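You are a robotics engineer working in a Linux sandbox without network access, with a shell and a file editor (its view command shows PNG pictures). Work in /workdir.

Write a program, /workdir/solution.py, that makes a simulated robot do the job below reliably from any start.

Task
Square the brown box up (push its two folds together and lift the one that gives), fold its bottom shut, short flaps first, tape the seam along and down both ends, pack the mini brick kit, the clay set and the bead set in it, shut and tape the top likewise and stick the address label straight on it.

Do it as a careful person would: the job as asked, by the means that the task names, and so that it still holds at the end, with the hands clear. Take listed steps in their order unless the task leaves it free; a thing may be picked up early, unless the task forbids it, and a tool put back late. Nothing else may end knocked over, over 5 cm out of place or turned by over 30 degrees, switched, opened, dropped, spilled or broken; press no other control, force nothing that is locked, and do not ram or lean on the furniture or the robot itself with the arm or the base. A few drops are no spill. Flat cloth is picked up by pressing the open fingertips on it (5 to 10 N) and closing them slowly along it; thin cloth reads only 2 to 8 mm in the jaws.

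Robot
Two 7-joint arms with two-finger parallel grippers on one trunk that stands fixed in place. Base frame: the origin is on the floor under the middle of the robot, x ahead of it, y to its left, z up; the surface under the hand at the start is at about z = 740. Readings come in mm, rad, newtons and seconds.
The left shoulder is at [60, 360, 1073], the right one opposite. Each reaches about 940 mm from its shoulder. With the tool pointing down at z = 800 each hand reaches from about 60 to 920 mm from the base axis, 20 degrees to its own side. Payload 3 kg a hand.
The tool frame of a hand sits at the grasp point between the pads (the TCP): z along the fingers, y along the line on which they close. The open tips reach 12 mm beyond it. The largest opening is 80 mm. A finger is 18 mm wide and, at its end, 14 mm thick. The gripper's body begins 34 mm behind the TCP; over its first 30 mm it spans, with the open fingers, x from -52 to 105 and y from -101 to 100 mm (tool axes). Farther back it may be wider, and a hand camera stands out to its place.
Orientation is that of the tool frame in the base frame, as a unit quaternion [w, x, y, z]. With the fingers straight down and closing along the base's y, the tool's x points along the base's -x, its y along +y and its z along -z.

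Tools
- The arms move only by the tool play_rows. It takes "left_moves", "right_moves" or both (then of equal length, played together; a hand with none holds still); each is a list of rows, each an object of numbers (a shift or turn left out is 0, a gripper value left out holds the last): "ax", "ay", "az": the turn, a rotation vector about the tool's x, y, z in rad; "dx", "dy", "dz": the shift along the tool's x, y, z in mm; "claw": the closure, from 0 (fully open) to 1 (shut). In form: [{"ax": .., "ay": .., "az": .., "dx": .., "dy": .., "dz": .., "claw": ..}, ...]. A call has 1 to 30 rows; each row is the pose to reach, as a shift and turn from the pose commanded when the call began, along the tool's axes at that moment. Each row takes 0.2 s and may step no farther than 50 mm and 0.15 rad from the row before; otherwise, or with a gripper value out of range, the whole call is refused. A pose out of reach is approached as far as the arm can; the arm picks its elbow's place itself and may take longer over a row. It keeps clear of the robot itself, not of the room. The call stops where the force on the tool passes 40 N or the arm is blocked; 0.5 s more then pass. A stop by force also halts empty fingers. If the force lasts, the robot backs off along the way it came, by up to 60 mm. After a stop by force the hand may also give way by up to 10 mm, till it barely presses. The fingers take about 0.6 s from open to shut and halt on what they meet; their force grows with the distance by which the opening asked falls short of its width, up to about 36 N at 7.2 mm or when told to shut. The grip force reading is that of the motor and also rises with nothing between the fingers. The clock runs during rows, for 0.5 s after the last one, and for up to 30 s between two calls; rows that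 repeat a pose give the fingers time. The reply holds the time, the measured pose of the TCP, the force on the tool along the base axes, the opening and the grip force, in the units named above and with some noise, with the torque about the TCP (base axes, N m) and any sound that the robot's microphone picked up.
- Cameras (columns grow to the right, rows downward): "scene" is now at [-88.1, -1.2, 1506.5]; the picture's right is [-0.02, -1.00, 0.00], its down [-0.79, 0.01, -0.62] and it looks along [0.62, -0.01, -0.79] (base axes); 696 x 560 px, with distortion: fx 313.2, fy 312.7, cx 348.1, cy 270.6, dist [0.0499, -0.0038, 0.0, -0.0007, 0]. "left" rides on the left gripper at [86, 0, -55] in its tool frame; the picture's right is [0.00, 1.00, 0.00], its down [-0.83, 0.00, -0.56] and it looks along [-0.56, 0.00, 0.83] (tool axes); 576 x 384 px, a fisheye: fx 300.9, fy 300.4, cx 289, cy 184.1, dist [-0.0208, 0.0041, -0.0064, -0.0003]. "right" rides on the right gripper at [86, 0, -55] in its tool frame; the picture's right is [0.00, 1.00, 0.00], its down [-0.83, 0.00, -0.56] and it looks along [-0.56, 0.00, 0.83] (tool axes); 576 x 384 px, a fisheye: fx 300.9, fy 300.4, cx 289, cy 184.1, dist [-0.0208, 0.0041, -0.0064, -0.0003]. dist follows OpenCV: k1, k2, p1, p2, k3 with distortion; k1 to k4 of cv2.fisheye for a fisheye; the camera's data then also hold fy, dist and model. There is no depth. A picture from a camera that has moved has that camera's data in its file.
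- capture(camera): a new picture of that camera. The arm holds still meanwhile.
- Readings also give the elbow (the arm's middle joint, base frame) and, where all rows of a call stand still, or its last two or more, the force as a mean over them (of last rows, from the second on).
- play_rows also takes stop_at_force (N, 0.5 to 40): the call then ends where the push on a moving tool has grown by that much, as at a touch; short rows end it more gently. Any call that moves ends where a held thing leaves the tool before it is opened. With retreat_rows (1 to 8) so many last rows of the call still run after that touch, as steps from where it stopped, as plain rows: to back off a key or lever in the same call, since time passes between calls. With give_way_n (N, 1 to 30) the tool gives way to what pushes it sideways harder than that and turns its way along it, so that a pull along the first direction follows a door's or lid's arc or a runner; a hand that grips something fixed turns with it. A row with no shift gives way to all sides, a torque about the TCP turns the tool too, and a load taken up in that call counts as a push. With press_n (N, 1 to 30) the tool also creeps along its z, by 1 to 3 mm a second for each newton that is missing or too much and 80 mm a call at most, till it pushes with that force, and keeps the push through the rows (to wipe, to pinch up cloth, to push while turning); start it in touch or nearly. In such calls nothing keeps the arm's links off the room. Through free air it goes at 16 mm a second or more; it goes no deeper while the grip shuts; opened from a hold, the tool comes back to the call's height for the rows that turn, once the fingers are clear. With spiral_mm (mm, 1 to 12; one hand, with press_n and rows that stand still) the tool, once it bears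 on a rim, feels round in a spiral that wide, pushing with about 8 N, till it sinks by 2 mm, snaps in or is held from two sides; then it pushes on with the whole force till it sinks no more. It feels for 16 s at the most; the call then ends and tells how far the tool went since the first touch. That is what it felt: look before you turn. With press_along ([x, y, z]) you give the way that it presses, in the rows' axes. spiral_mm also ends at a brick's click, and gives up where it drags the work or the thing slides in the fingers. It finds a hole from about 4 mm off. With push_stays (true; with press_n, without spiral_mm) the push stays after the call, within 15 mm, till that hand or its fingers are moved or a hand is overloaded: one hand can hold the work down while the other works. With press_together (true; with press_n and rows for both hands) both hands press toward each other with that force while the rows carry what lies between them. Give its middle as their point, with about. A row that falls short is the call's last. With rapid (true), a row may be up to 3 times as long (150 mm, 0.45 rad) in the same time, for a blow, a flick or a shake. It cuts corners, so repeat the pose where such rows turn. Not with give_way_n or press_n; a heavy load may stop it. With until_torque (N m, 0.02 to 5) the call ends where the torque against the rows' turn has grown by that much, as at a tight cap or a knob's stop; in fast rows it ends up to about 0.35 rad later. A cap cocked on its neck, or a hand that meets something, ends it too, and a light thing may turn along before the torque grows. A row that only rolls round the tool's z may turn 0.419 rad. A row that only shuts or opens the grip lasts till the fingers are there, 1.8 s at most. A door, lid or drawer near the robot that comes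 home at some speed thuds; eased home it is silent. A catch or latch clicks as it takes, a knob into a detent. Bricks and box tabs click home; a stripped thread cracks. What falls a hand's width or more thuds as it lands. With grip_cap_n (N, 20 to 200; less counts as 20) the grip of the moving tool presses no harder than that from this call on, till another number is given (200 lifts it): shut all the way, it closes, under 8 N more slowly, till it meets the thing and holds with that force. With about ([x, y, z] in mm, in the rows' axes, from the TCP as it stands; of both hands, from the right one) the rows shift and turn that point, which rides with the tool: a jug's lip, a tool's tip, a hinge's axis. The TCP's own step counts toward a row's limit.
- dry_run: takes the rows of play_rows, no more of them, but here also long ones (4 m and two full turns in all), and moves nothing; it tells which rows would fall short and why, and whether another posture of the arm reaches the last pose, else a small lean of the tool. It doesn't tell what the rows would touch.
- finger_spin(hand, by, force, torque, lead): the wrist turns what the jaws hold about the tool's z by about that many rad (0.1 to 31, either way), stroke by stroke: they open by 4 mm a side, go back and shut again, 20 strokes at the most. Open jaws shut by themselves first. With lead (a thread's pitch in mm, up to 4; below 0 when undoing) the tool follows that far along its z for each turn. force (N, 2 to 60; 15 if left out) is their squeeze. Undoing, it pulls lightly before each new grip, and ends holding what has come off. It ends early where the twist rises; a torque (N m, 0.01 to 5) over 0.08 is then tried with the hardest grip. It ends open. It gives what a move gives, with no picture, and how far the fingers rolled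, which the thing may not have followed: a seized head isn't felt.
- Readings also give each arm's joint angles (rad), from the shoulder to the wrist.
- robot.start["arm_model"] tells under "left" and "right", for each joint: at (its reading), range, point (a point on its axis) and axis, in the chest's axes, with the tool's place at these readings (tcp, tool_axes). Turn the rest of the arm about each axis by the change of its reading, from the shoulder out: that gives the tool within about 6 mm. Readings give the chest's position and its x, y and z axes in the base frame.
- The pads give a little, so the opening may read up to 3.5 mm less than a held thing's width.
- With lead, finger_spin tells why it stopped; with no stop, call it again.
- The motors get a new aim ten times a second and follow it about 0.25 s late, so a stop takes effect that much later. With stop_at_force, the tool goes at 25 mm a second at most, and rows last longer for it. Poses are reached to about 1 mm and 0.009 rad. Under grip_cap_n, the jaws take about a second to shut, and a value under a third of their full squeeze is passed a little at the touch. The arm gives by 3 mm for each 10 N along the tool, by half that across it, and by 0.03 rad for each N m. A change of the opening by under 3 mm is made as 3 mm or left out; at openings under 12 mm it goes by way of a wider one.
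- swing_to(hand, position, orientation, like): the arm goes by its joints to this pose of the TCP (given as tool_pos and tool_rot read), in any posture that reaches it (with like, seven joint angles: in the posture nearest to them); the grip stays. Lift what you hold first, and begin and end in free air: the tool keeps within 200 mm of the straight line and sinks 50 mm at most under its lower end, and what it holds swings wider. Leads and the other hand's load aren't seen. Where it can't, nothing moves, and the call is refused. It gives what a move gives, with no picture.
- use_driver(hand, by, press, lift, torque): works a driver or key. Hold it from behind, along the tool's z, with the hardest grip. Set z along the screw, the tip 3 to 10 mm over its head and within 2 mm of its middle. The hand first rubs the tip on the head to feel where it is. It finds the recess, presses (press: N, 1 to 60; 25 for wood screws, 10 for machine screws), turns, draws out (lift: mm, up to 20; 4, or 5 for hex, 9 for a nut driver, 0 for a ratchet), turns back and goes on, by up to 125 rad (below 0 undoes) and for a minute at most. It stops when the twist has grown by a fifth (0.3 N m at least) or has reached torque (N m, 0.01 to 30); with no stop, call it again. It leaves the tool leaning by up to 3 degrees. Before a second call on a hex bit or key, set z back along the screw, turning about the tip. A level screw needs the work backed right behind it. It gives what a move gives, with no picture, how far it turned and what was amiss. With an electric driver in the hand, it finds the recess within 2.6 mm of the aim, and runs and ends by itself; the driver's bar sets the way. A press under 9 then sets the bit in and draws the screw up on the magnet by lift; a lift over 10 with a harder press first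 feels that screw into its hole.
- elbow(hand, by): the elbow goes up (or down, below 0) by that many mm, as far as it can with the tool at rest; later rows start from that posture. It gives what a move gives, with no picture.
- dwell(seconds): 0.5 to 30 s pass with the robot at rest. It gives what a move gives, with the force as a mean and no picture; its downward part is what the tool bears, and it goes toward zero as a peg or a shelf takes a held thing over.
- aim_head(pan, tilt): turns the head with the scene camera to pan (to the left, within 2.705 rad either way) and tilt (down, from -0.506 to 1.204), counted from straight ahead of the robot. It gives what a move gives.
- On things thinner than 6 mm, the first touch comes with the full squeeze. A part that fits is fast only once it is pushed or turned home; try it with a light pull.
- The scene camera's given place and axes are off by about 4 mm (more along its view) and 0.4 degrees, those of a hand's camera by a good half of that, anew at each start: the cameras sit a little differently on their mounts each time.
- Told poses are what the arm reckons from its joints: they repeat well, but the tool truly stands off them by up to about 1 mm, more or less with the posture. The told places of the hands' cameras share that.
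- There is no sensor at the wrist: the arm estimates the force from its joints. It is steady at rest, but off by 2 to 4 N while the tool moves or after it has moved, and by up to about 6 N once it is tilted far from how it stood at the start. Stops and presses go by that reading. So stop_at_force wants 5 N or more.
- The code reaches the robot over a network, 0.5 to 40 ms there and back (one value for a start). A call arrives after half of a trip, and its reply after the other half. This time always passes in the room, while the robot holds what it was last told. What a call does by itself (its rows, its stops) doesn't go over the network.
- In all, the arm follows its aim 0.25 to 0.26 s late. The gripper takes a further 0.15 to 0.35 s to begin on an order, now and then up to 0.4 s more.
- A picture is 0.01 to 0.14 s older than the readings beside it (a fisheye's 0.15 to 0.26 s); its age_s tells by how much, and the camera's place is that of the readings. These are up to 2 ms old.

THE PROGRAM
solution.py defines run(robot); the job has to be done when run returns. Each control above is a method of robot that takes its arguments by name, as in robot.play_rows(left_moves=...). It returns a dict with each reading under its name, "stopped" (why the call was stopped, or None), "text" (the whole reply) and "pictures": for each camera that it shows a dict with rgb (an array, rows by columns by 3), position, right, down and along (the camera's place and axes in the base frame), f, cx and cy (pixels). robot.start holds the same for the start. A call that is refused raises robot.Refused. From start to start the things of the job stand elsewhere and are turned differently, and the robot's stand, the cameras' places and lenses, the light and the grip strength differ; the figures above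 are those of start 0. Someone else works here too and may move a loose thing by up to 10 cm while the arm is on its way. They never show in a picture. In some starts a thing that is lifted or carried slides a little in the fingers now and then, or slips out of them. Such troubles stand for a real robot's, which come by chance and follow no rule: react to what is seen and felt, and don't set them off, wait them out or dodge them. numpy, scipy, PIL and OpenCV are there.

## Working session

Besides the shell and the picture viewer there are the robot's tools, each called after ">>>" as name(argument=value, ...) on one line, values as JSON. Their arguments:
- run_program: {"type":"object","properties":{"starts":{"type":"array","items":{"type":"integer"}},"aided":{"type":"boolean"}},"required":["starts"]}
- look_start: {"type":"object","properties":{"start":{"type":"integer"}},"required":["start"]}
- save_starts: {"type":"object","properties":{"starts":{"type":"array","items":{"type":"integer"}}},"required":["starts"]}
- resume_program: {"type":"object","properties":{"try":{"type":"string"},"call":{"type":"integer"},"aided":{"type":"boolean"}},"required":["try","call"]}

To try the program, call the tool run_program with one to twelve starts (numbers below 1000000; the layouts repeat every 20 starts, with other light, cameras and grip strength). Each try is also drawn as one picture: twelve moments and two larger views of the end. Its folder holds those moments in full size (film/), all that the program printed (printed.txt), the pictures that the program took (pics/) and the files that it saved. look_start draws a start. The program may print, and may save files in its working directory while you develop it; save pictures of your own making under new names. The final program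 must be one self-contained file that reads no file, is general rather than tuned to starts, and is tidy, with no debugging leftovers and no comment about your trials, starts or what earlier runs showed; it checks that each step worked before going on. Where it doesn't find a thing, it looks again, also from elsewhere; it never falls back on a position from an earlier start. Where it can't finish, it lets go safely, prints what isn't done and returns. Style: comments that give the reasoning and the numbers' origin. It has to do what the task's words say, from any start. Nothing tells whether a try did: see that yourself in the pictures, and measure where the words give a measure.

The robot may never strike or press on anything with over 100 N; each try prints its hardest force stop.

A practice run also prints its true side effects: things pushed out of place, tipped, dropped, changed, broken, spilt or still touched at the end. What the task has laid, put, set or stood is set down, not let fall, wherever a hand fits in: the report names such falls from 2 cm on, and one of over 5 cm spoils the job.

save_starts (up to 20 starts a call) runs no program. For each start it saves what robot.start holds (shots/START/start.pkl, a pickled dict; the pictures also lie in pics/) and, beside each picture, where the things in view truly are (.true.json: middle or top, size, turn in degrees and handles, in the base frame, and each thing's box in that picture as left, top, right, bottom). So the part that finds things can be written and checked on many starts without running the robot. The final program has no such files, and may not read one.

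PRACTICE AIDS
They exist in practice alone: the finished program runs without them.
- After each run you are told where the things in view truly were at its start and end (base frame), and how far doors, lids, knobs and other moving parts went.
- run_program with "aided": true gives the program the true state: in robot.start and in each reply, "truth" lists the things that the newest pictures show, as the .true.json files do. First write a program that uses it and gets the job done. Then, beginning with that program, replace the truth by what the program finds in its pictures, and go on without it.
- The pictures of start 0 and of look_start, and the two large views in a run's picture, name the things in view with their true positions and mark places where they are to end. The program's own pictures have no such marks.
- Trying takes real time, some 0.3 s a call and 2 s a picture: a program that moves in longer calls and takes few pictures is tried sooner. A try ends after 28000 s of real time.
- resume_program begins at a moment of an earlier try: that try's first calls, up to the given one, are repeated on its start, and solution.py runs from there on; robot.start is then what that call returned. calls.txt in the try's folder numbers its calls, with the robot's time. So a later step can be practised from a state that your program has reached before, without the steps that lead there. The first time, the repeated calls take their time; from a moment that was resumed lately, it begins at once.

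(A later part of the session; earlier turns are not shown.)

```bash
cd /workdir; cat src/3_vision.py src/4_things.py
```

```text
# ---------------------------------------------------------------------------------- seeing
# Hue, saturation and brightness ranges after dividing the picture by the table's grey.  The
# saturation bounds lie half-way between a thing's own and the table's, which puts outlines right.
COLOURS = {
    "brown": ((20, 44), (0.26, 0.60), (0.2, 9)),
    "green": ((85, 160), (0.17, 9), (0.2, 9)),
    "blue": ((185, 225), (0.15, 9), (0.25, 9)),
    "purple": ((250, 325), (0.15, 9), (0.25, 9)),
    "red": ((-16, 14), (0.45, 9), (0.3, 9)),
    "black": ((-20, 340), (0, 0.4), (0, 0.8)),
    "white": ((-20, 340), (0, 0.22), (1.24, 9)),
}
GLOSSY = ("green", "blue", "purple", "red")


class View:
    """A picture redrawn as a pinhole camera's, so that straight edges are straight."""

    FOCAL, WIDTH, HEIGHT = 300.0, 840, 560

    def __init__(self, pic, balls, cast=None, shift=0.0):
        self.eye = np.array(pic["position"], float) + shift
        self.axes = np.array([pic["right"], pic["down"], pic["along"]], float)
        self.error = 2.0 if pic["model"] == "fisheye" else 7.0  # mm on the table, from the cameras' mounts
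        x, y = np.meshgrid((np.arange(self.WIDTH) - self.WIDTH / 2) / self.FOCAL,
                           (np.arange(self.HEIGHT) - self.HEIGHT / 2) / self.FOCAL)
        column, row = self.distort(pic, x, y)
        rgb = cv2.remap(cv2.GaussianBlur(pic["rgb"].astype(np.float32), (0, 0), 0.6), column, row,
                        cv2.INTER_LINEAR)
        rows, columns = pic["rgb"].shape[:2]
        self.valid = (column > 1) & (column < columns - 2) & (row > 1) & (row < rows - 2)
        rays = (np.dstack([x, y, np.ones_like(x)]) @ self.axes).astype(np.float32)
        rays /= np.linalg.norm(rays, axis=2, keepdims=True)
        for centre, radius in balls:  # what the robot hides tells nothing
            distance = norm(centre - self.eye)
            if distance > radius:
                toward = unit(centre - self.eye).astype(np.float32)
                self.valid &= rays @ toward < math.sqrt(1 - (radius / distance) ** 2)
        ground = self.eye + rays * ((TABLE - self.eye[2]) / np.minimum(rays[..., 2:], -1e-3))
        self.near = (np.abs(ground[..., 0] - 900) < 740) & (np.abs(ground[..., 1] + 160) < 620)
        middle = self.valid & (np.abs(ground[..., 0] - 530) < 230) & (np.abs(ground[..., 1] + 150) < 400)
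        self.grey = self.table_grey(rgb[middle][::7] + 1, cast)
        self.hsv = cv2.cvtColor((rgb / self.grey).astype(np.float32), cv2.COLOR_RGB2HSV)
        self.hsv[..., 0] -= 360 * (self.hsv[..., 0] > 340)

    @staticmethod
    def distort(pic, x, y):
        k, r = pic["dist"], np.hypot(x, y) + 1e-9
        if pic["model"] == "fisheye":
            t = np.arctan(r)
            scale = t * np.polyval([k[3], k[2], k[1], k[0], 1], t * t) / r
            x, y = x * scale, y * scale
        else:
            scale = np.polyval([k[4], k[1], k[0], 1], r * r)
            x, y = (x * scale + 2 * k[2] * x * y + k[3] * (r * r + 2 * x * x),
                    y * scale + 2 * k[3] * x * y + k[2] * (r * r + 2 * y * y))
        return (pic["f"] * x + pic["cx"]).astype(np.float32), (pic["fy"] * y + pic["cy"]).astype(np.float32)

    @staticmethod
    def table_grey(samples, cast):
        """The table's colour: the median of the nearly grey samples.  A known cast is kept."""
        tint = np.log(samples / (1.0 if cast is None else cast))
        grey = samples[np.ptp(tint, axis=1) < (0.33 if cast is None else 0.15)]
        if len(grey) < 300:
            return vec(125, 120, 110) if cast is None else cast
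        level = np.median(grey, 0)
        return level if cast is None else cast * level.sum() / cast.sum()

    def depth(self, points):
        return np.maximum((points - self.eye) @ self.axes[2], 15)

    def pixels(self, points):
        across = (points - self.eye) @ self.axes[:2].T
        return across / self.depth(points)[..., None] * self.FOCAL + (self.WIDTH / 2, self.HEIGHT / 2)

    def at_height(self, pixels, z):
        rays = np.c_[(pixels - (self.WIDTH / 2, self.HEIGHT / 2)) / self.FOCAL, np.ones(len(pixels))] @ self.axes
        return self.eye + rays * (z - self.eye[2]) / np.minimum(rays[:, 2:], -1e-3)

    def mask(self, colour):
        low, high = np.array(COLOURS[colour], float).T
        hsv = self.hsv.copy()
        if colour in GLOSSY:  # glare adds white, which thins the colour as much as it brightens it
            hsv[..., 1] *= np.maximum(hsv[..., 2], 1)
        return cv2.inRange(hsv, low, high) // 255 * self.valid.astype(np.uint8)

    def silhouette(self, parts):
        image = np.zeros(self.valid.shape, np.uint8)
        for part in parts:
            hull = cv2.convexHull(np.round(self.pixels(part) * 16).astype(np.int32))
            cv2.fillConvexPoly(image, hull, 1, shift=4)
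        return image

    def blobs(self, mask, bridge):
        """The outlines of the patches of a mask that lie over the work table, the largest first."""
        mask = cv2.morphologyEx(mask * self.near, cv2.MORPH_OPEN, np.ones((2, 2), np.uint8), anchor=(0, 0))
        mask = cv2.morphologyEx(mask, cv2.MORPH_CLOSE, np.ones((bridge, bridge), np.uint8))
        found = cv2.findContours(mask, cv2.RETR_EXTERNAL, cv2.CHAIN_APPROX_SIMPLE)[0]
        return sorted((c for c in found if cv2.contourArea(c) > 25), key=cv2.contourArea, reverse=True)


def sample(image, pixels):
    pixels = pixels.astype(np.float32)
    return cv2.remap(image.astype(np.float32), pixels[..., 0], pixels[..., 1], cv2.INTER_LINEAR)


def cover(views, masks, parts):
    """The share of what the views see of the parts that lies on the masks."""
    shown = [view.silhouette(parts) * view.valid for view in views]
    return sum((area * mask).sum() for area, mask in zip(shown, masks)) / (sum(area.sum() for area in shown) + 1)


def outline(view, parts):
    """Points on the outline of a set of convex parts.

    Gives their weights on the corners, their outward normals, and the share of its edge that each stands for.
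    """
    weights, normals, shares, first = [], [], [], 0
    count = sum(len(part) for part in parts)
    for part in parts:
        pixels, depth = view.pixels(part), view.depth(part)
        hull = cv2.convexHull(pixels.astype(np.float32), returnPoints=False)[:, 0]
        for a, b in zip(hull, np.roll(hull, -1)):
            edge = pixels[b] - pixels[a]
            n = min(60, round(norm(edge) / 4))
            if n and min(depth[a], depth[b]) > 15:
                share = (np.arange(n) + 0.5) / n
                w = np.zeros((n, count))
                w[:, first + a], w[:, first + b] = 1 - share, share
                weights.append(w)
                normals += [unit((edge[1], -edge[0]))] * n
                shares += [min(norm(part[b] - part[a]) / 60, 1) / max(n, 6)] * n
        first += len(part)
    if not weights:
        return np.zeros((0, count)), np.zeros((0, 2)), np.zeros(0)
    weights, normals = np.vstack(weights), np.array(normals)
    beyond = (view.pixels(weights @ np.vstack(parts)) + 2.5 * normals)[None]
    free = (sample(view.silhouette(parts), beyond)[0] < 0.1) & (sample(view.valid, beyond)[0] > 0.9)
    return weights[free], normals[free], np.array(shares)[free]


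def fit(views, masks, shape, guess, spread, reaches=(24, 16, 10, 6, 4, 4)):
    """Moves the parameters of shape(x) (convex parts) till its outline lies on the masks' edges.

    Across each point of the outline the mask is summed over a short line, which tells how far off the
    edge is.  `spread` is how far each parameter may plausibly be from the guess.  Gives the
    parameters, the share of the visible outline that lies on an edge, and their uncertainty.
    """
    guess, spread = np.array(guess, float), np.array(spread, float)
    x = guess.copy()
    for reach in reaches:
        parts = shape(x)
        corners = np.vstack(parts)
        nudged = [np.vstack(shape(x + 0.1 * step)) for step in np.eye(len(x))]
        gram, pull = np.diag(spread ** -2), (guess - x) / spread ** 2
        seen = agreed = 0
        for view, mask in zip(views, masks):
            weights, normals, shares = outline(view, parts)
            if not len(weights):
                continue
            points = weights @ corners
            pixels, zoom = view.pixels(points), view.FOCAL / view.depth(points)
            step = np.maximum(zoom, 1)  # the lines go by pixels, or by mm where these are longer
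            line = pixels[:, None] + (normals * step[:, None])[:, None] * np.arange(-reach, reach + 1)[:, None]
            profile, clear = sample(mask, line), sample(view.valid, line).min(1) > 0.9
            offset = profile.sum(1) - reach - 0.5
            edge = clear & (profile[:, 0] > 0.5) & (profile[:, -1] < 0.5)
            slope = np.column_stack([((view.pixels(weights @ c) - pixels) * normals).sum(1) for c in nudged]) * 10
            # The points of an edge err together, so a whole edge counts as three measurements.
            trust = 3 * shares * edge / (1 + (view.error * zoom) ** 2) / (1 + (offset / (0.4 * reach)) ** 2)
            gram += slope.T @ (slope * trust[:, None])
            pull += slope.T @ (offset * step * trust)
            seen += shares @ clear
            agreed += shares @ (edge & (np.abs(offset) < 3))
        x += np.linalg.solve(gram, pull)
    return x, agreed / (seen + 0.5), np.sqrt(np.diag(np.linalg.inv(gram)))
# ---------------------------------------------------------------------------------- the things
SETS = {"brick kit": ("green", 170, 56, 40), "clay set": ("blue", 150, 52, 40), "bead set": ("purple", 130, 40, 34)}
LABEL_LENGTH, LABEL_WIDTH, FEEDER_HEIGHT = 114, 76, 75

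# The tape gun lies on its side, x from the handle to the roller.
GUN_RED = [brick((-153, -25), (-26, -9), (14, 46)), drum(34, 7.5, 36, (54, 55))]
GUN_BODY = [brick((-153, -20), (-28, -6), (0, 47)), drum(34, 7.5, 55, (0, 58)), brick((60, 154), (-63, -15), (0, 56))]
GUN_GRIP, GUN_ROLLER, ROLLER_RADIUS = vec(-45, -17, 29), vec(141.5, -50.5, 29), 12

# The box: half its outer length, width and height, the board, and the flaps' length.
HALF_LONG, HALF_WIDE, HALF_HIGH, BOARD, FLAP = 123.5, 88.5, 52.75, 3.5, 86
SHORT_HINGE, LONG_HINGE = 47, 51  # heights of the flaps' creases over the box's middle
FLAT_LONG, FLAT_WIDE = 205, 137   # half the outline of the box as it comes
FLAT_ANGLE = 2.2                  # and the angle between its walls then
FLAT = brick((-FLAT_LONG, FLAT_LONG), (-FLAT_WIDE, FLAT_WIDE), (0, 2 * BOARD))
FLAT[:4, 2] += 170 * sind(FLAT_ANGLE)  # its right fold stands off the table


class Thing:
    """Something that lies on the table: `shape` is what shows in its colour, `body` what is in the way."""

    def __init__(self, name, colour, shape, body=None):
        self.name, self.colour, self.shape, self.body = name, colour, shape, body or shape
        self.place = None

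    def mask(self, view):
        return view.mask(self.colour)

    def masks(self, views, place):
        """Its colour in each view.  Print leaves holes in that, so a one-piece thing's patch is filled out."""
        masks = []
        for view in views:
            mask = self.mask(view)
            if len(self.shape) == 1:
                expected = view.silhouette(placed(self.shape, place))
                size = 2 * round(math.sqrt(expected.sum()) / 8) + 3
                count, patches = cv2.connectedComponents(mask * cv2.dilate(expected, np.ones((size, size))))
                inside = np.bincount(patches[expected > 0], minlength=count)
                whole = np.bincount(patches.ravel(), minlength=count)
                own = ((inside > 0.4 * whole) & (whole > 0.01 * expected.sum()) & (np.arange(count) > 0))[patches]
                mask = np.zeros_like(mask)
                if own.any():
                    cv2.fillConvexPoly(mask, cv2.convexHull(cv2.findNonZero(own.astype(np.uint8))), 1)
            masks.append(mask)
        return masks

    def guesses(self, views):
        """Places where a patch of its colour has about its size."""
        part = self.shape[0]
        size, middle = np.ptp(part, axis=0), part.mean(0)
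        for view in views:
            for blob in view.blobs(self.mask(view), 5)[:5]:
                ground = view.at_height(blob[:, 0].astype(float), TABLE + middle[2])
                centre, sides, angle = cv2.minAreaRect(ground[:, :2].astype(np.float32))
                along = angle + 90 * (sides[1] > sides[0])
                if 0.55 * size[0] < max(sides) < size[0] + size[2] + 45 and min(sides) < size[1] + size[2] + 45:
                    for yaw in (along, along + 180)[:len(self.shape)]:
                        yield (*(centre - (turn(Z, yaw) @ middle)[:2]), yaw)

    def find(self, views):
        """Looks where it was last seen, and else everywhere.  Tells whether it was found."""
        best, tried = (0.45, None), []
        for guess in itertools.chain([] if self.place is None else [self.place], self.guesses(views)):
            if any(norm(np.subtract(guess, other)) < 12 for other in tried):
                continue
            tried.append(guess)
            place = guess
            for reaches in ((24, 14, 10, 6), (6, 4, 4)):
                masks = self.masks(views, place)
                place, match, doubt = fit(views, masks, lambda x: placed(self.shape, x), place, (25, 25, 20), reaches)
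            if match > best[0] and doubt.max() < 9 and all(cover(views, masks, [part]) > 0.5
                                                           for part in placed(self.shape, place)):
                best = (match, place)
            if best[0] > 0.8:
                break
        if best[1] is not None:
            self.place = best[1]
        return best[1] is not None


class FlatBox(Thing):
    """The box as it comes; x points to its left fold."""

    def __init__(self):
        super().__init__("brown box", "brown", [FLAT])

    def mask(self, view):
        """Without the slits between its flaps, and without the tape roll, which is nearly as brown but narrow."""
        mask = cv2.morphologyEx(view.mask("brown"), cv2.MORPH_CLOSE, np.ones((5, 5), np.uint8))
        return cv2.morphologyEx(mask, cv2.MORPH_OPEN, cv2.getStructuringElement(cv2.MORPH_ELLIPSE, (13, 13)))


def set_of(name):
    colour, length, width, height = SETS[name]
    return Thing(name, colour, [brick((-length / 2, length / 2), (-width / 2, width / 2), (0, height))])


class Label(Thing):
    """The address label on its feeder; x points from the feeder's back to the label's free end."""

    def __init__(self):
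        sheet = brick((-LABEL_LENGTH / 2, LABEL_LENGTH / 2), (-LABEL_WIDTH / 2, LABEL_WIDTH / 2),
                      (FEEDER_HEIGHT - 0.2, FEEDER_HEIGHT))
        super().__init__("address label", "white", [sheet],
                         [brick((-86, 34), (-60, 60), (0, FEEDER_HEIGHT)), brick((34, 57), (-38, 38), (0, FEEDER_HEIGHT))])

    def guesses(self, views):
        """Only white that lies on black is the label; its free end faces the robot."""
        for x, y, yaw in super().guesses(views):
            place = (x, y, 180 + wrap(yaw, 180))
            frame = [brick((-80, 25), (-55, 55), (FEEDER_HEIGHT,))]
            for view in views:
                rim = view.silhouette(placed(frame, place)) * view.valid * (1 - view.silhouette(placed(self.shape, place)))
                if (rim * view.mask("black")).sum() > 0.45 * rim.sum() > 0:
                    yield place
                    break


class Leaflet(Thing):
    """An A3 board that leans back by 27 degrees; its place is the middle of its foot."""

    def __init__(self):
        board = np.array([(up * sind(27) + t, y, up * cosd(27)) for up in (0, 297) for y in (-210, 210) for t in (0, 2)])
        steps = [brick((z * math.tan(math.radians(27)), 195), (-210, 210), (0, z + 15)) for z in range(0, 260, 15)]
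        super().__init__("leaflet", "white", [board], steps)

    def guesses(self, views):
        for view in views:
            for blob in view.blobs(view.mask("white"), 7)[:4]:
                ground = view.at_height(blob[:, 0].astype(float), TABLE)
                foot = ground[ground[:, 0] < ground[:, 0].min() + 110]
                if 620 < foot[:, 0].min() and 250 < np.ptp(foot[:, 1]) < 520:
                    yield foot[:, 0].min() + 20, (foot[:, 1].min() + foot[:, 1].max()) / 2, 0.0


def table_edge(view):
    """The table's near edge, where the picture turns from dark to light: a point on it and its inward normal."""
    light = (view.hsv[..., 2] > 0.68) * 2.0 - 1
    along = np.arange(-450, 451, 10.0)[:, None]
    best = (-np.inf, None, None)
    for yaw, x in itertools.product(range(-25, 26), range(150, 450, 4)):
        inward, point = heading(yaw), vec(x, -150, TABLE)
        line = point + along * np.cross(Z, inward)
        sides = view.pixels(np.stack([line + inward * d for d in (5, 20, 45, -5, -12, -20)])).astype(int)
        rows, columns = sides[..., 1].clip(0, view.HEIGHT - 1), sides[..., 0].clip(0, view.WIDTH - 1)
        level = light[rows, columns] * view.valid[rows, columns].all(0)
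        contrast = level[:3].sum() - level[3:].sum()
        if contrast > best[0]:
            best = (contrast, point, inward)
    return best[1:]


class Box:
    """The squared box.  `u` is its long axis (to the left), `v` the level one across it (away from the robot).

    `tilt` is its turn about u: 0 upright, 90 lying with the top flaps away from the robot, 180 on its
    top flaps.  `flaps` holds how far each flap is folded in: bottom then top, of each the short ones
    (+u, -u) and the long ones (+v, -v when upright).
    """

    def __init__(self, place, tilt, flaps=(0,) * 8, skew=0.0):
        self.place, self.tilt, self.flaps, self.skew = np.array(place, float), tilt, np.array(flaps, float), skew
        self.u = heading(place[2])
        self.v = np.cross(self.u, Z)
        height = {0: HALF_HIGH, 90: HALF_WIDE, 180: LONG_HINGE + FLAP - 1}[tilt]
        self.centre = vec(place[0], place[1], TABLE + height)
        self.top = self.centre + Z * HALF_HIGH
        self.axes = turn(self.u, tilt) @ np.column_stack([self.v, self.u, Z])
        self.upper = slice(0, 4) if tilt == 180 else slice(4, 8)  # the flaps that point up

    @property
    def splayed(self):
        return bool(self.flaps[self.upper][2:].mean() < -45)

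    def with_flaps(self, short, long):
        """The same box with its upper flaps at these angles."""
        flaps = self.flaps.copy()
        flaps[self.upper] = short, short, long, long
        return Box(self.place, self.tilt, flaps, self.skew)

    def moved(self, place, tilt=None):
        return Box(place, self.tilt if tilt is None else tilt, self.flaps, self.skew)

    def parts(self):
        """The walls as one block, and the flaps."""
        parts = [brick((-HALF_WIDE, HALF_WIDE), (-HALF_LONG, HALF_LONG), (-50.5, 50.5))]
        sides = ((Y, HALF_LONG, SHORT_HINGE, 82), (-Y, HALF_LONG, SHORT_HINGE, 82),
                 (X, HALF_WIDE, LONG_HINGE, 120), (-X, HALF_WIDE, LONG_HINGE, 120))
        for angle, (up, (out, reach, hinge, half)) in zip(self.flaps, itertools.product((-Z, Z), sides)):
            along = up * cosd(angle) - out * sind(angle)
            side = np.cross(out, up)
            board = brick((0, FLAP), (-half, half), (-BOARD / 2, BOARD / 2))
            parts.append(out * (reach - BOARD / 2) + up * hinge + board @ [along, side, np.cross(along, side)])
        shear = np.eye(3) + np.outer(Y, X) * math.tan(math.radians(self.skew))
        return [self.centre + part @ (self.axes @ shear).T for part in parts]

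    def holds(self, thing, views):
        """Whether a good part of a set's top shows through the upright box's mouth, and next to none outside it."""
        mouth = self.top + brick((-HALF_WIDE, HALF_WIDE), (-HALF_LONG, HALF_LONG), (0,)) @ self.axes.T
        inside = outside = 0
        for view in views:
            area = view.mask(thing.colour) * (view.depth(self.centre) / view.FOCAL) ** 2
            near = view.silhouette([self.top + (mouth - self.top) * 1.5])
            inside += (area * view.silhouette([mouth])).sum()
            outside += (area * near * (1 - view.silhouette([mouth]))).sum()
        return inside > 0.2 * np.ptp(thing.shape[0], axis=0)[:2].prod() and outside < 0.1 * inside

    def refit(self, views, spread=8.0, loose=4.0):
        """The box as the views show it, and how well it matches.  `loose` is the doubt in the flaps' angles."""
        def box(x):
            return Box(x[:3], self.tilt, x[4:], x[3])

        masks = [cv2.morphologyEx(view.mask("brown"), cv2.MORPH_CLOSE, np.ones((3, 3), np.uint8)) for view in views]
        x, match, doubt = fit(views, masks, lambda x: box(x).parts(), np.r_[self.place, self.skew, self.flaps],
                              np.r_[spread, spread, spread / 2, 2.0, np.broadcast_to(loose, 8)])
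        return box(x), match * (doubt[:3].max() < 3)


class Obstacles:
    """Upright blocks that stand on the table, and the table itself."""

    def __init__(self, things):
        rows = [(*thing.place, *part.min(0), *part.max(0), part.shape[0] > 8) for thing in things for part in thing.body]
        rows = np.array(rows, float).reshape(-1, 10)
        self.origin, self.cos, self.sin = rows[:, :2], np.cos(np.radians(rows[:, 2])), np.sin(np.radians(rows[:, 2]))
        self.middle, self.half = (rows[:, 3:6] + rows[:, 6:9]) / 2, (rows[:, 6:9] - rows[:, 3:6]) / 2
        self.rounding = rows[:, 9] * self.half[:, 0]  # a drum is a block rounded by its radius

    def room(self, points):
        """The least distance from the points to any block; below 0 inside one."""
        dx, dy = (points[:, None, k] - self.origin[:, k] for k in (0, 1))
        x = np.abs(dx * self.cos + dy * self.sin - self.middle[:, 0]) - self.half[:, 0] + self.rounding
        y = np.abs(dy * self.cos - dx * self.sin - self.middle[:, 1]) - self.half[:, 1] + self.rounding
        side = np.hypot(np.maximum(x, 0), np.maximum(y, 0)) + np.minimum(np.maximum(x, y), 0) - self.rounding
        over = points[:, None, 2] - TABLE - self.middle[:, 2] - self.half[:, 2]
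        return float(np.min(np.hypot(np.maximum(side, 0), np.maximum(over, 0)) + np.minimum(np.maximum(side, over), 0),
                            initial=500))


def swept(poses, points):
    """Where the points of a hand come along a path."""
    return np.vstack([p + points @ R.T for p, R in subdivide({"hand": poses}, 25, 0.2)["hand"]])


def edge_points(parts, spacing=30):
    """Points along the edges of blocks with eight corners."""
    pairs = [(a, a | bit) for a in range(8) for bit in (1, 2, 4) if not a & bit]
    return np.vstack([np.linspace(part[a], part[b], 2 + int(norm(part[b] - part[a]) / spacing))
                      for part in parts for a, b in pairs])
```

```bash
cd /workdir; cat dev/build.py dev/harness.py dev/all.sh dev/dbg.py; ls dev; cat dev/r3.py; ps aux | grep python | head
```

```text
"""build.py [stop=K] [from=runs/NNN_startN:K] [extra=file] [final]"""
import sys,glob,pickle,base64,os
a=dict((x.split('=')+[''])[:2] for x in sys.argv[1:])
s='\n\n'.join(open(f).read().rstrip('\n')+'\n' for f in sorted(glob.glob('/workdir/src/[1-9]_*.py')))
if 'final' not in a:
    res=None
    if 'from' in a:
        d,k=a['from'].split(':'); d=d if d.startswith('runs') else 'runs/'+d
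        m=pickle.load(open(f'/workdir/{d}/marks.pkl','rb'))[int(k)]; m=pickle.dumps({**pickle.loads(m),**({'k':int(a['k'])} if 'k' in a else {})}); res=base64.b64encode(m).decode(); print('resume',d,'call',pickle.loads(m)['n'])
    s+=open('/workdir/dev/harness.py').read()+f"RESUME={res!r}\nSTOP={a.get('stop',99)}\nRETRY={a.get('retry',1)}\n"
    if 'extra' in a: s+=open(a['extra']).read()
compile(s,'solution.py','exec'); open('/workdir/solution.py','w').write(s); os.system('date +%T')


# ================================================================================== DEV HARNESS
import pickle, base64, time, traceback, sys, builtins
np.set_printoptions(suppress=True, precision=1, linewidth=220)
LOG = open('log.txt', 'w')
def log(*a):
    LOG.write(' '.join(str(x) for x in a).replace('np.float64', '') + '\n'); LOG.flush()
class Proxy:
    def __init__(s, robot, n, T):
        s.r = robot; s.n = n; s.T = T; s.Refused = robot.Refused; s.start = dict(robot.start); s.note(s.start); s.clock = s.start.get('clock', 0); s.last = s.start
    def note(s, r):
        for t in r.get('truth') or []: s.T[t['name']] = t
    def __getattr__(s, name):
        f = getattr(s.r, name)
        def g(**k):
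            fr = sys._getframe(1); where = []
            while fr:
                if fr.f_code.co_name not in ('call', 'g', '<lambda>', 'run', '<module>', 'move', 'go') and fr.f_locals.get('self').__class__.__name__ in ('Job', 'Rig'): where.append(fr.f_code.co_name)
                fr = fr.f_back
            try: r = f(**k)
            except s.r.Refused as e:
                log('   REFUSED', name, e); raise
            s.n += 1; s.note(r)
            if name == 'dry_run':
                log(f'  #{s.n} dry', *k, r['text'][:330] if 'short' in r['text'] else 'ok'); return r
            if name == 'capture': log(f'  #{s.n} capture', k['camera']); return r
            s.clock = r['clock']; s.last = r
            o = f"  #{s.n} {r['clock']:.0f}s {where[0] if where else ''}{'' if name == 'play_rows' else ' ' + name}"
            for h in HANDS:
                if h + '_moves' in k or k.get('hand') == h or norm(r[h + '_ft_force']) > 6:
                    o += f" {h[0].upper()}{np.round(r[h + '_tool_pos']).astype(int)} F{np.round(r[h + '_ft_force']).astype(int)} w{r[h + '_grip_width']:.0f}"
                    if norm(r[h + '_wrist_torque']) > .45: o += f" T{np.array(r[h + '_wrist_torque'])}"
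            for t in r.get('truth') or []:
                for h in HANDS:
                    if t['name'] in ('red tape gun', 'mini brick kit', 'clay set', 'bead set', 'address label') and r[h + '_finger_force'] > 4:
                        w, x, y, z = r[h + '_tool_rot']; d = (np.array(t['centre']) - r[h + '_tool_pos']) @ Rotation.from_quat([x, y, z, w]).as_matrix()
                        if norm(d) < 90: o += f" {t['name'][-3:]}@{np.round(d).astype(int)} y{t['yaw']:.0f} t{t.get('tilt', 0):.0f} g{r[h + '_finger_force']:.0f}"
            (cl, rl), (cr, rr) = (s.arms[h].balls(np.array([r[h + '_joint angles']])) for h in HANDS); d = cdist(cl[0], cr[0]) - rl[:, None] - rr
            bad = r['stopped'] or 'out of reach' in r['text']
            if d.min() < 40 or bad: o += f" gap{d.min():.0f}{tuple(int(x) for x in np.unravel_index(d.argmin(), d.shape))}"
            if bad or name == 'swing_to': o += ''.join(f" q{h[0]}{np.array(r[h + '_joint angles'])}" for h in HANDS if bad or h == k['hand'])
            if r['stopped']: o += ' STOP ' + str(r['stopped'])
            for line in r['text'].splitlines():
                if line.startswith('heard') or 'out of reach' in line: o += ' | ' + line[:420]
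            log(o + ' ' + s.brief())
            return r
        return g
    def brief(s):
        if 'brown box left wall' not in s.T: return ''
        T = s.T; o = f"box{np.round(T['brown box']['centre']).astype(int)} y{T['brown box']['yaw']:.0f} w{T['brown box left wall']['now']:.0f} "
        for end in ('bottom', 'top'):
            o += end[0] + ','.join(f"{T[k]['now']:.0f}" if k in T else '?' for k in (f'brown box {w} {end} flap' for w in ('left', 'right', 'back', 'front'))) + ' '
        o = o.replace('  ', ' ')
        if o == getattr(s, 'said', None): return ''
        s.said = o; return o
    def box_place(s):
        T = s.T
        if not all(f'brown box {w} wall' in T for w in ('back',)): return None
        a, b = np.array(T['brown box']['centre']), np.array(T['brown box back wall']['centre'])
        return np.r_[(a + b) / 2, T['brown box']['yaw'], T['brown box']['tilt']]
TRUE_NAMES = {'brown box': 'brown box', 'brick kit': 'mini brick kit', 'tape gun': 'red tape gun', 'leaflet': 'box leaflet'}
def true_place(k, g):
    c = vec(*g['centre'][:2], g['yaw'])
    if k == 'brown box': c[:2] += 85 * heading(c[2])[:2]; c[2] += 180
    if k == 'box leaflet': c[2] += 90; c[:2] -= 92 * heading(c[2])[:2]
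    if k == 'address label': c[2] += 270
    return c
RECORD = open('record.pkl', 'wb')
def record(*a): pickle.dump(a, RECORD); RECORD.flush()
def instrument(P):
    v0 = View.__init__
    def init(self, pic, balls, cast=None, shift=0.0):
        v0(self, pic, balls, cast, shift); self.n = P.n; record('view', P.n, {k: v for k, v in pic.items() if k != 'rgb'}, balls, cast, shift)
    View.__init__ = init
    f0 = Thing.find
    def find(self, views):
        record('find', self.name, self.place, [v.n for v in views], dict(P.T))
        t = time.process_time(); ok = f0(self, views); k = TRUE_NAMES.get(self.name, self.name); o = f'  find {self.name}: {self.place if ok else "NO"} ({time.process_time() - t:.1f}s)'
        if ok and k in P.T:
            e = self.place - true_place(k, P.T[k]); e[2] = wrap(e[2], 180); o += f' err {e}'
        log(o); return ok
    Thing.find = find
    r0 = Box.refit
    def refit(self, views, *a, **k):
        record('refit', freeze(self), [v.n for v in views], a, k, dict(P.T))
        box, match = r0(self, views, *a, **k)
        log(f'  refit {self.place} -> {box.place} skew {box.skew:.1f} flaps {box.flaps.round()} match {match:.2f} true {P.box_place()}'); return box, match
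    Box.refit = refit
def run(robot):
    state = pickle.loads(base64.b64decode(RESUME)) if RESUME else None
    P = Proxy(robot, state['n'] if state else 0, state['T'] if state else {})
    if state:
        P.start.update({k: v for k, v in state['last'].items() if k not in P.start}); P.start['arm_model'] = state['arm_model']
    job = Job(P); P.arms = job.rig.arms; instrument(P)
    if state:
        job.__dict__.update(thaw(state['job'])); job.rig.aim, job.rig.casts, job.rig.first = state['aim'], state['casts'], state['first']; job.rig.shifts = state.get('shifts', {})
    first = state['k'] if state else 0; marks = {}; stages0 = job.stages; skip = [first]
    class Halt(BaseException): pass
    def mark(k):
        marks.setdefault(k, pickle.dumps(dict(k=k, n=P.n, T=P.T, job=freeze({a: b for a, b in job.__dict__.items() if a not in ('rig', 'stages', 'clear_hands')}), aim=job.rig.aim, casts=job.rig.casts, shifts=job.rig.shifts, first=job.rig.first,
                                     arm_model=P.start['arm_model'], last={a: b for a, b in P.last.items() if a not in ('pictures', 'truth')})))
        pickle.dump(marks, open('marks.pkl', 'wb'))
    def wrapped(k, step):
        def f():
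            if k < skip[0]: return
            skip[0] = 0; t = time.process_time(); mark(k)
            if k >= STOP: raise Halt
            log(f'== {k} {step.__name__} (call {P.n}, {P.clock:.0f}s)')
            try: step()
            except Exception as e:
                log(traceback.format_exc()); builtins.print(f'[{k} {step.__name__} call {P.n}]', end=' ')
                if not RETRY: builtins.print(repr(e)); raise Halt
                raise
            log(f'   cpu {time.process_time() - t:.1f}')
        return f
    count = itertools.count()
    job.stages = lambda: [(what, [wrapped(next(count), step) for step in steps]) for what, steps in stages0()]
    try: job.work(); mark(next(count))
    except Halt: pass
    except Exception: log(traceback.format_exc()); builtins.print(traceback.format_exc()[-400:])
    if 'after' in globals(): after(job, P)
    log(f'== end (call {P.n}, {P.clock:.0f}s)')
def freeze(o):
    if isinstance(o, dict): return {k: freeze(v) for k, v in o.items()}
    if isinstance(o, list): return [freeze(v) for v in o]
    if type(o).__name__ in ('Thing', 'Label', 'Leaflet', 'Box', 'FlatBox'): return {'__class__': type(o).__name__, **o.__dict__}
    return o
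def thaw(o):
    if isinstance(o, list): return [thaw(v) for v in o]
    if isinstance(o, dict) and '__class__' in o:
        if o['__class__'] == 'Box': return Box(o['place'], o['tilt'], o['flaps'], o['skew'])
        n = o['name']
        t = FlatBox() if n == 'brown box' else Label() if o['__class__'] == 'Label' else Leaflet() if o['__class__'] == 'Leaflet' else set_of(n) if n in SETS else Thing(n, o['colour'], o['shape'], o['body'])
        t.place = o['place']; return t
    if isinstance(o, dict): return {k: thaw(v) for k, v in o.items()}
    return o
cd /workdir/dev; (OMP_NUM_THREADS=1 python dbg.py "range(0,20,2)" > /tmp/a.txt 2>&1 &  OMP_NUM_THREADS=1 python dbg.py "range(1,20,2)" > /tmp/b.txt 2>&1; wait); cat /tmp/a.txt /tmp/b.txt | sed 's/  */ /g; s/\[ /[/g' | cut -c1-330
src=open('/workdir/dev/t5.py').read().rsplit("if __name__",1)[0]
exec(src)
e0=Rig.enter
def enter(s,paths,claw=None,hands=HANDS,staying=()):
    try: return e0(s,paths,claw,hands,staying)
    except Trouble:
        above={h for h in hands if h in paths}
        print('enter fail',{h:[p[0].round() for p in v][:6] for h,v in paths.items()},{h:(s.aim[h][0].round(),s.joints(h).round(1)) for h in HANDS})
        print([round(float(c[0]),2) for c in s.choices(paths,above,staying)[:5]],{h:[round(float(c[0]),2) for c in s.choices({h:paths[h]})[:1]] for h in paths})
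        raise
Rig.enter=enter
for n in eval(sys.argv[1]): mockrun(n)
all.sh
base0.py
build.py
c2.py
c3.py
cal.py
col.py
core.py
crop.py
dbg.py
e1.py
e10.py
e11.py
e2.py
e3.py
e4.py
e5.py
e6.py
e7.py
e8.py
e9.py
harness.py
kin.py
kin2.py
l1.py
l2.py
lay.py
layouts.pkl
lg.sh
lib.py
log.txt
maps.py
mk.sh
mock.py
mont.py
ortho.py
r1.py
r2.py
r3.py
rec.py
replay.py
show.sh
study.py
study2.py
study3.py
survey.py
t1.py
t2.py
t3.py
t4.py
t5.py
t6.py
t7.py
t8.py
t9.py
tools.py
v1.py
v2.py
v3.py
v4.py
v5.py
x1.py
x2.py
x3.py
x4.py
x5.py
x6.py
exec(open('/workdir/dev/t3.py').read().split("if __name__")[0])
def best(rig,h,path):
    return round(max((e for e,_ in rig.choices({h:path})),default=-1),2)
for n in (7,9,4,15):
  L,th=world(n); rig=Rig(Mock(n)); T=list(th.values()); P=Planner(rig,(vec(L['edge'][0],0,TABLE),X),T[4],T[3:],T[:3]); print(n,'gun',T[4].place,'edge',L['edge'][0])
  for tilt in (0,17.5):
    GUN_GRASP=(GUN_GRIP,lean(X,tilt))
    for pl in ((430,-150,68),(470,-180,68),(500,-200,80)):
      o=f'  {tilt} {pl}'
      for t in (180,0):
        st=P.work_stages(Box(pl,t)); tp=st[0]; k=len(tp['right'])
        o+=f" | all {[round(float(P.ease(s)),2) for s in st]} L {best(rig,'left',tp['left'])} R {best(rig,'right',tp['right'])} take {best(rig,'right',tp['right'][k-14:k-11])} run {best(rig,'right',tp['right'][-11:])}"
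      print(o)
agent     9493  0.0  0.0   4320  2612 ?        S    00:32   0:00 grep python
```

```bash
cd /workdir; cat dev/t5.py; cat dev/t3.py; cat dev/mock.py | head -80; cat dev/lg.sh
```

```text
exec(open('/workdir/dev/t3.py').read().split("if __name__")[0])
import traceback
def mockrun(n):
    L,th=world(n); M=Mock(n); J=Job(M); rig=J.rig
    real={'brown box':L['brown box'],'brick kit':th['mini brick kit'].place,'clay set':th['clay set'].place,'bead set':th['bead set'].place,'tape gun':th['red tape gun'].place,'address label':th['address label'].place,'leaflet':th['box leaflet'].place}
    def find(s,views):
        if s.place is None: s.place=np.array(real[s.name],float)
        return True
    Box.refit=lambda s,*a,**k:(s,1); Thing.find=find; rig.look=lambda *c:[None]*len(c); J.edge=(vec(L['edge'][0],0,TABLE),X); Box.holds=lambda *a:True; Label.find=find; J.check_label=lambda:0
    globals()['table_edge']=lambda v:J.edge
    def feel(poses,push,goal,depths):
        d=depths[len(depths)//3]; rig.go(poses(d)); M.t+=.7*len(depths)//3; return d
    rig.feel=feel; J.hold_down=lambda h,p,f,first=0:rig.go({h:p(0)}) or 0
    def push(f): rig.sounds+='rip'; return 7
    J.roller_push=push
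    g0=rig.grip
    def grip(h,c,*a):
        g0(h,c,*a)
        if c==1: f=sys._getframe(1); M.w[h]=f.f_locals.get('width',22); rig.reply=M.reply()
    rig.grip=grip
    o=f'{n:2d}'; t0=time.time(); s0=J.slide; a0=J.take
    def slide(g): nonlocal o; o+=f' slide{(g-J.flat.place).round()}'; s0(g)
    def take(t,w):
        nonlocal o; r=a0(t,w); room=Obstacles([x for x in J.sets+J.fixed if x is not t]).room(swept([grasp_at(t.place,r[1])],hand_points(SETS[t.name][2]+14))); o+=f" {t.name[:2]}{r[0][0].upper()}"+(f'(room {room:.0f})' if room<5 else ''); return r
    J.slide=slide; J.take=take
    for k,(_,st) in enumerate([(w,st) for w,sts in J.stages() for st in sts]):
        M.gap=999; M.room=9; sw=M.swings
        try: st()
        except Trouble as e: o+=f' FAIL {k} {st.__name__}: {e} line {traceback.extract_tb(e.__traceback__)[-2].lineno}'; break
        if M.gap<30: o+=f' gap{k}={M.gap:.0f}'+(f' {M.where}\n' if os.environ.get('V') else '')
        if M.room<.06: o+=f' lim{k}={M.room:.2f}'
        if st.__name__ in('turn_bottom_up','bring_near','lay_down'): o+=f' {J.box.place.astype(int)}'
    print(o,f'| sim {M.t:.0f}s swings {M.swings} cpu {time.time()-t0:.0f}',flush=True)
if __name__=='__main__':
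    for n in eval(sys.argv[1]): mockrun(n)
exec(open('/workdir/dev/mock.py').read())
LL=pickle.load(open('/workdir/dev/layouts.pkl','rb'))
def world(n):
    L=layout(n); th={'mini brick kit':set_of('brick kit'),'clay set':set_of('clay set'),'bead set':set_of('bead set'),'address label':Label(),'red tape gun':Thing('gun','red',GUN_RED,GUN_BODY),'box leaflet':Leaflet()}
    for k,t in th.items(): t.place=L[k]
    if th['red tape gun'].place is None: th['red tape gun'].place=LL[n][0]['gun']
    if th['box leaflet'].place is None: th['box leaflet'].place=vec(L['edge'][0]+510,L['brown box'][1],0)
    return L,th
if __name__=='__main__':
  for n in eval(sys.argv[1]):
    L,th=world(n); rig=Rig(Mock(n)); T=list(th.values()); P=Planner(rig,(vec(L['edge'][0],0,TABLE),X),T[4],T[3:],T[:3]); t0=time.time()
    def tag(pts): return ''.join(t.name[1] for t in T[:3] if Obstacles([t]).room(pts)<5)
    pl=P.flat_place(L['brown box']); o=f"{n:2d} e{L['edge'][0]:.0f} slide {pl-L['brown box']} {tag(P.flat_points(pl))} {time.time()-t0:.0f}s"
    c=P.to_bottom_work(opened(pl))
    if c is None: print(o,'no W'); continue
    o+=f" W{c.goal.place} {[round(P.ease(s),2) for s in [c.whole()]+P.work_stages(c.goal)]} {tag(np.vstack([P.carry_points(c),P.work_points(c.goal)]))} {time.time()-t0:.0f}s"
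    c=P.to_side(c.goal)
    if c is None: print(o,'no M'); continue
    o+=f" M{c.goal.place} {P.ease(c.whole()):.2f} {tag(P.carry_points(c))} {time.time()-t0:.0f}s"
    w=P.top_work_place(c.goal)
    if w is None: print(o,'no W2'); continue
    b=c.goal.moved(w,0); o+=f" W2{w} {[round(P.ease(s),2) for s in P.work_stages(b)]} {tag(P.work_points(b))} direct {P.ease(Carry(c.goal,b,65).whole()):.2f} {time.time()-t0:.0f}s"
    print(o.replace('np.float64',''),flush=True)
exec(open('/workdir/dev/core.py').read())
import time
def layout(n):
    n%=20; T=truths(n); L=pickle.load(open('/workdir/dev/layouts.pkl','rb'))[n]; out={'edge':(L[1][0][0],X.copy())}
    extra={6:{'red tape gun':dict(centre=[429,-596],yaw=10)},15:{'red tape gun':dict(centre=[429,-496],yaw=10)}}
    T.update(extra.get(n,{}))
    for k in('brown box','mini brick kit','clay set','bead set','address label','red tape gun','box leaflet'):
        if k in T: out[k]=true_place(k,T[k])
        else: out[k]=None
    return out
def true_place(k,g):
    c=vec(*g['centre'][:2],g['yaw'])
    if k=='brown box': c[:2]+=85*heading(c[2])[:2]; c[2]+=180
    if k=='box leaflet': c[2]+=90; c[:2]-=92*heading(c[2])[:2]
    if k=='address label': c[2]+=270
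    return c
def q2R(q): return Rotation.from_quat([q[1],q[2],q[3],q[0]]).as_matrix()
class Mock:
    class Refused(Exception): pass
    def __init__(s,n):
        s.start=pickle.load(open(f'/workdir/shots/{n%20}/start.pkl','rb')); s.arms={h:Arm(s.start,h) for h in HANDS}
        s.q={h:np.array([s.start[h+'_joint angles']]) for h in HANDS}; s.cmd={h:(np.array(s.start[h+'_tool_pos']),q2R(s.start[h+'_tool_rot'])) for h in HANDS}
        s.w={h:80. for h in HANDS}; s.t=0; s.calls=0; s.swings=0; s.gap=999; s.room=9
    def reply(s,text=''):
        s.calls+=1; r=dict(stopped=None,text=text,clock=round(s.t,1))
        for h in HANDS:
            p,R,_,_=s.arms[h].forward(s.q[h]); x,y,z,w=Rotation.from_matrix(R[0]).as_quat()
            r.update({h+'_tool_pos':p[0].tolist(),h+'_tool_rot':[w,x,y,z],h+'_ft_force':[0,0,0],h+'_wrist_torque':[0,0,0],h+'_grip_width':s.w[h],h+'_joint angles':s.q[h][0].tolist()})
        return r
    def play_rows(s,**kw):
        rows={h:kw[h+'_moves'] for h in HANDS if h+'_moves' in kw}; base=dict(s.cmd); s.t+=.5
        assert len({len(r) for r in rows.values()})==1
        for i in range(len(next(iter(rows.values())))):
            s.t+=.2
            for h in rows:
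                r=rows[h][i]; p=base[h][0]+base[h][1]@[r['dx'],r['dy'],r['dz']]; R=base[h][1]@Rotation.from_rotvec([r['ax'],r['ay'],r['az']]).as_matrix()
                assert norm(p-s.cmd[h][0])<50 and norm(rotvec(R.T@s.cmd[h][1]))<.15
                s.cmd[h]=(p,R)
                if 'claw' in r: assert 0<=r['claw']<=1; s.w[h]=80*(1-r['claw'])
                for _ in range(5): s.q[h],miss=s.arms[h].approach(s.q[h],(p,R))
                a=s.arms[h]; s.room=min(s.room,np.minimum(s.q[h]-a.low,a.high-s.q[h]).min())
                if miss[0]>.01: return s.reply(f'{h} out of reach {s.q[h]}')
            (cl,rl),(cr,rr)=(s.arms[h].balls(s.q[h]) for h in HANDS); d=cdist(cl[0],cr[0])-rl[:,None]-rr
            if d.min()<s.gap:
                s.gap=d.min(); f=sys._getframe(); st=[]
                while f: 
                    if f.f_code.co_filename.endswith(('8_job.py',)): st.append(f'{f.f_code.co_name}:{f.f_lineno}')
                    f=f.f_back
                s.where=f"{st} row {i} balls {[int(x) for x in np.unravel_index(d.argmin(),d.shape)]} L{s.cmd['left'][0].round()} {s.q['left'][0]} R{s.cmd['right'][0].round()} {s.q['right'][0]}"
        return s.reply()
    def swing_to(s,hand,position,orientation,like):
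        s.q[hand]=np.array([like]); s.cmd[hand]=(np.array(position),q2R(orientation)); s.t+=3; s.swings+=1
        for _ in range(20): s.q[hand],_m=s.arms[hand].approach(s.q[hand],s.cmd[hand])
        return s.reply()
    def dry_run(s,**k): return dict(text='')
    def dwell(s,seconds): s.t+=seconds; return s.reply()
    def aim_head(s,**k): return s.reply()
#!/bin/bash
# lg.sh run fromstep [tostep]
awk -v a="== $2 " -v b="== ${3:-999} " 'index($0,a)==1{p=1} index($0,b)==1{p=0} p' /workdir/runs/$1/log.txt | grep -v -E "capture|^  File|^    |Traceback|cpu" | sed 's/STOP.*/STOP/; s/  */ /g; s/\[ /[/g' | cut -c1-${W:-170}
```

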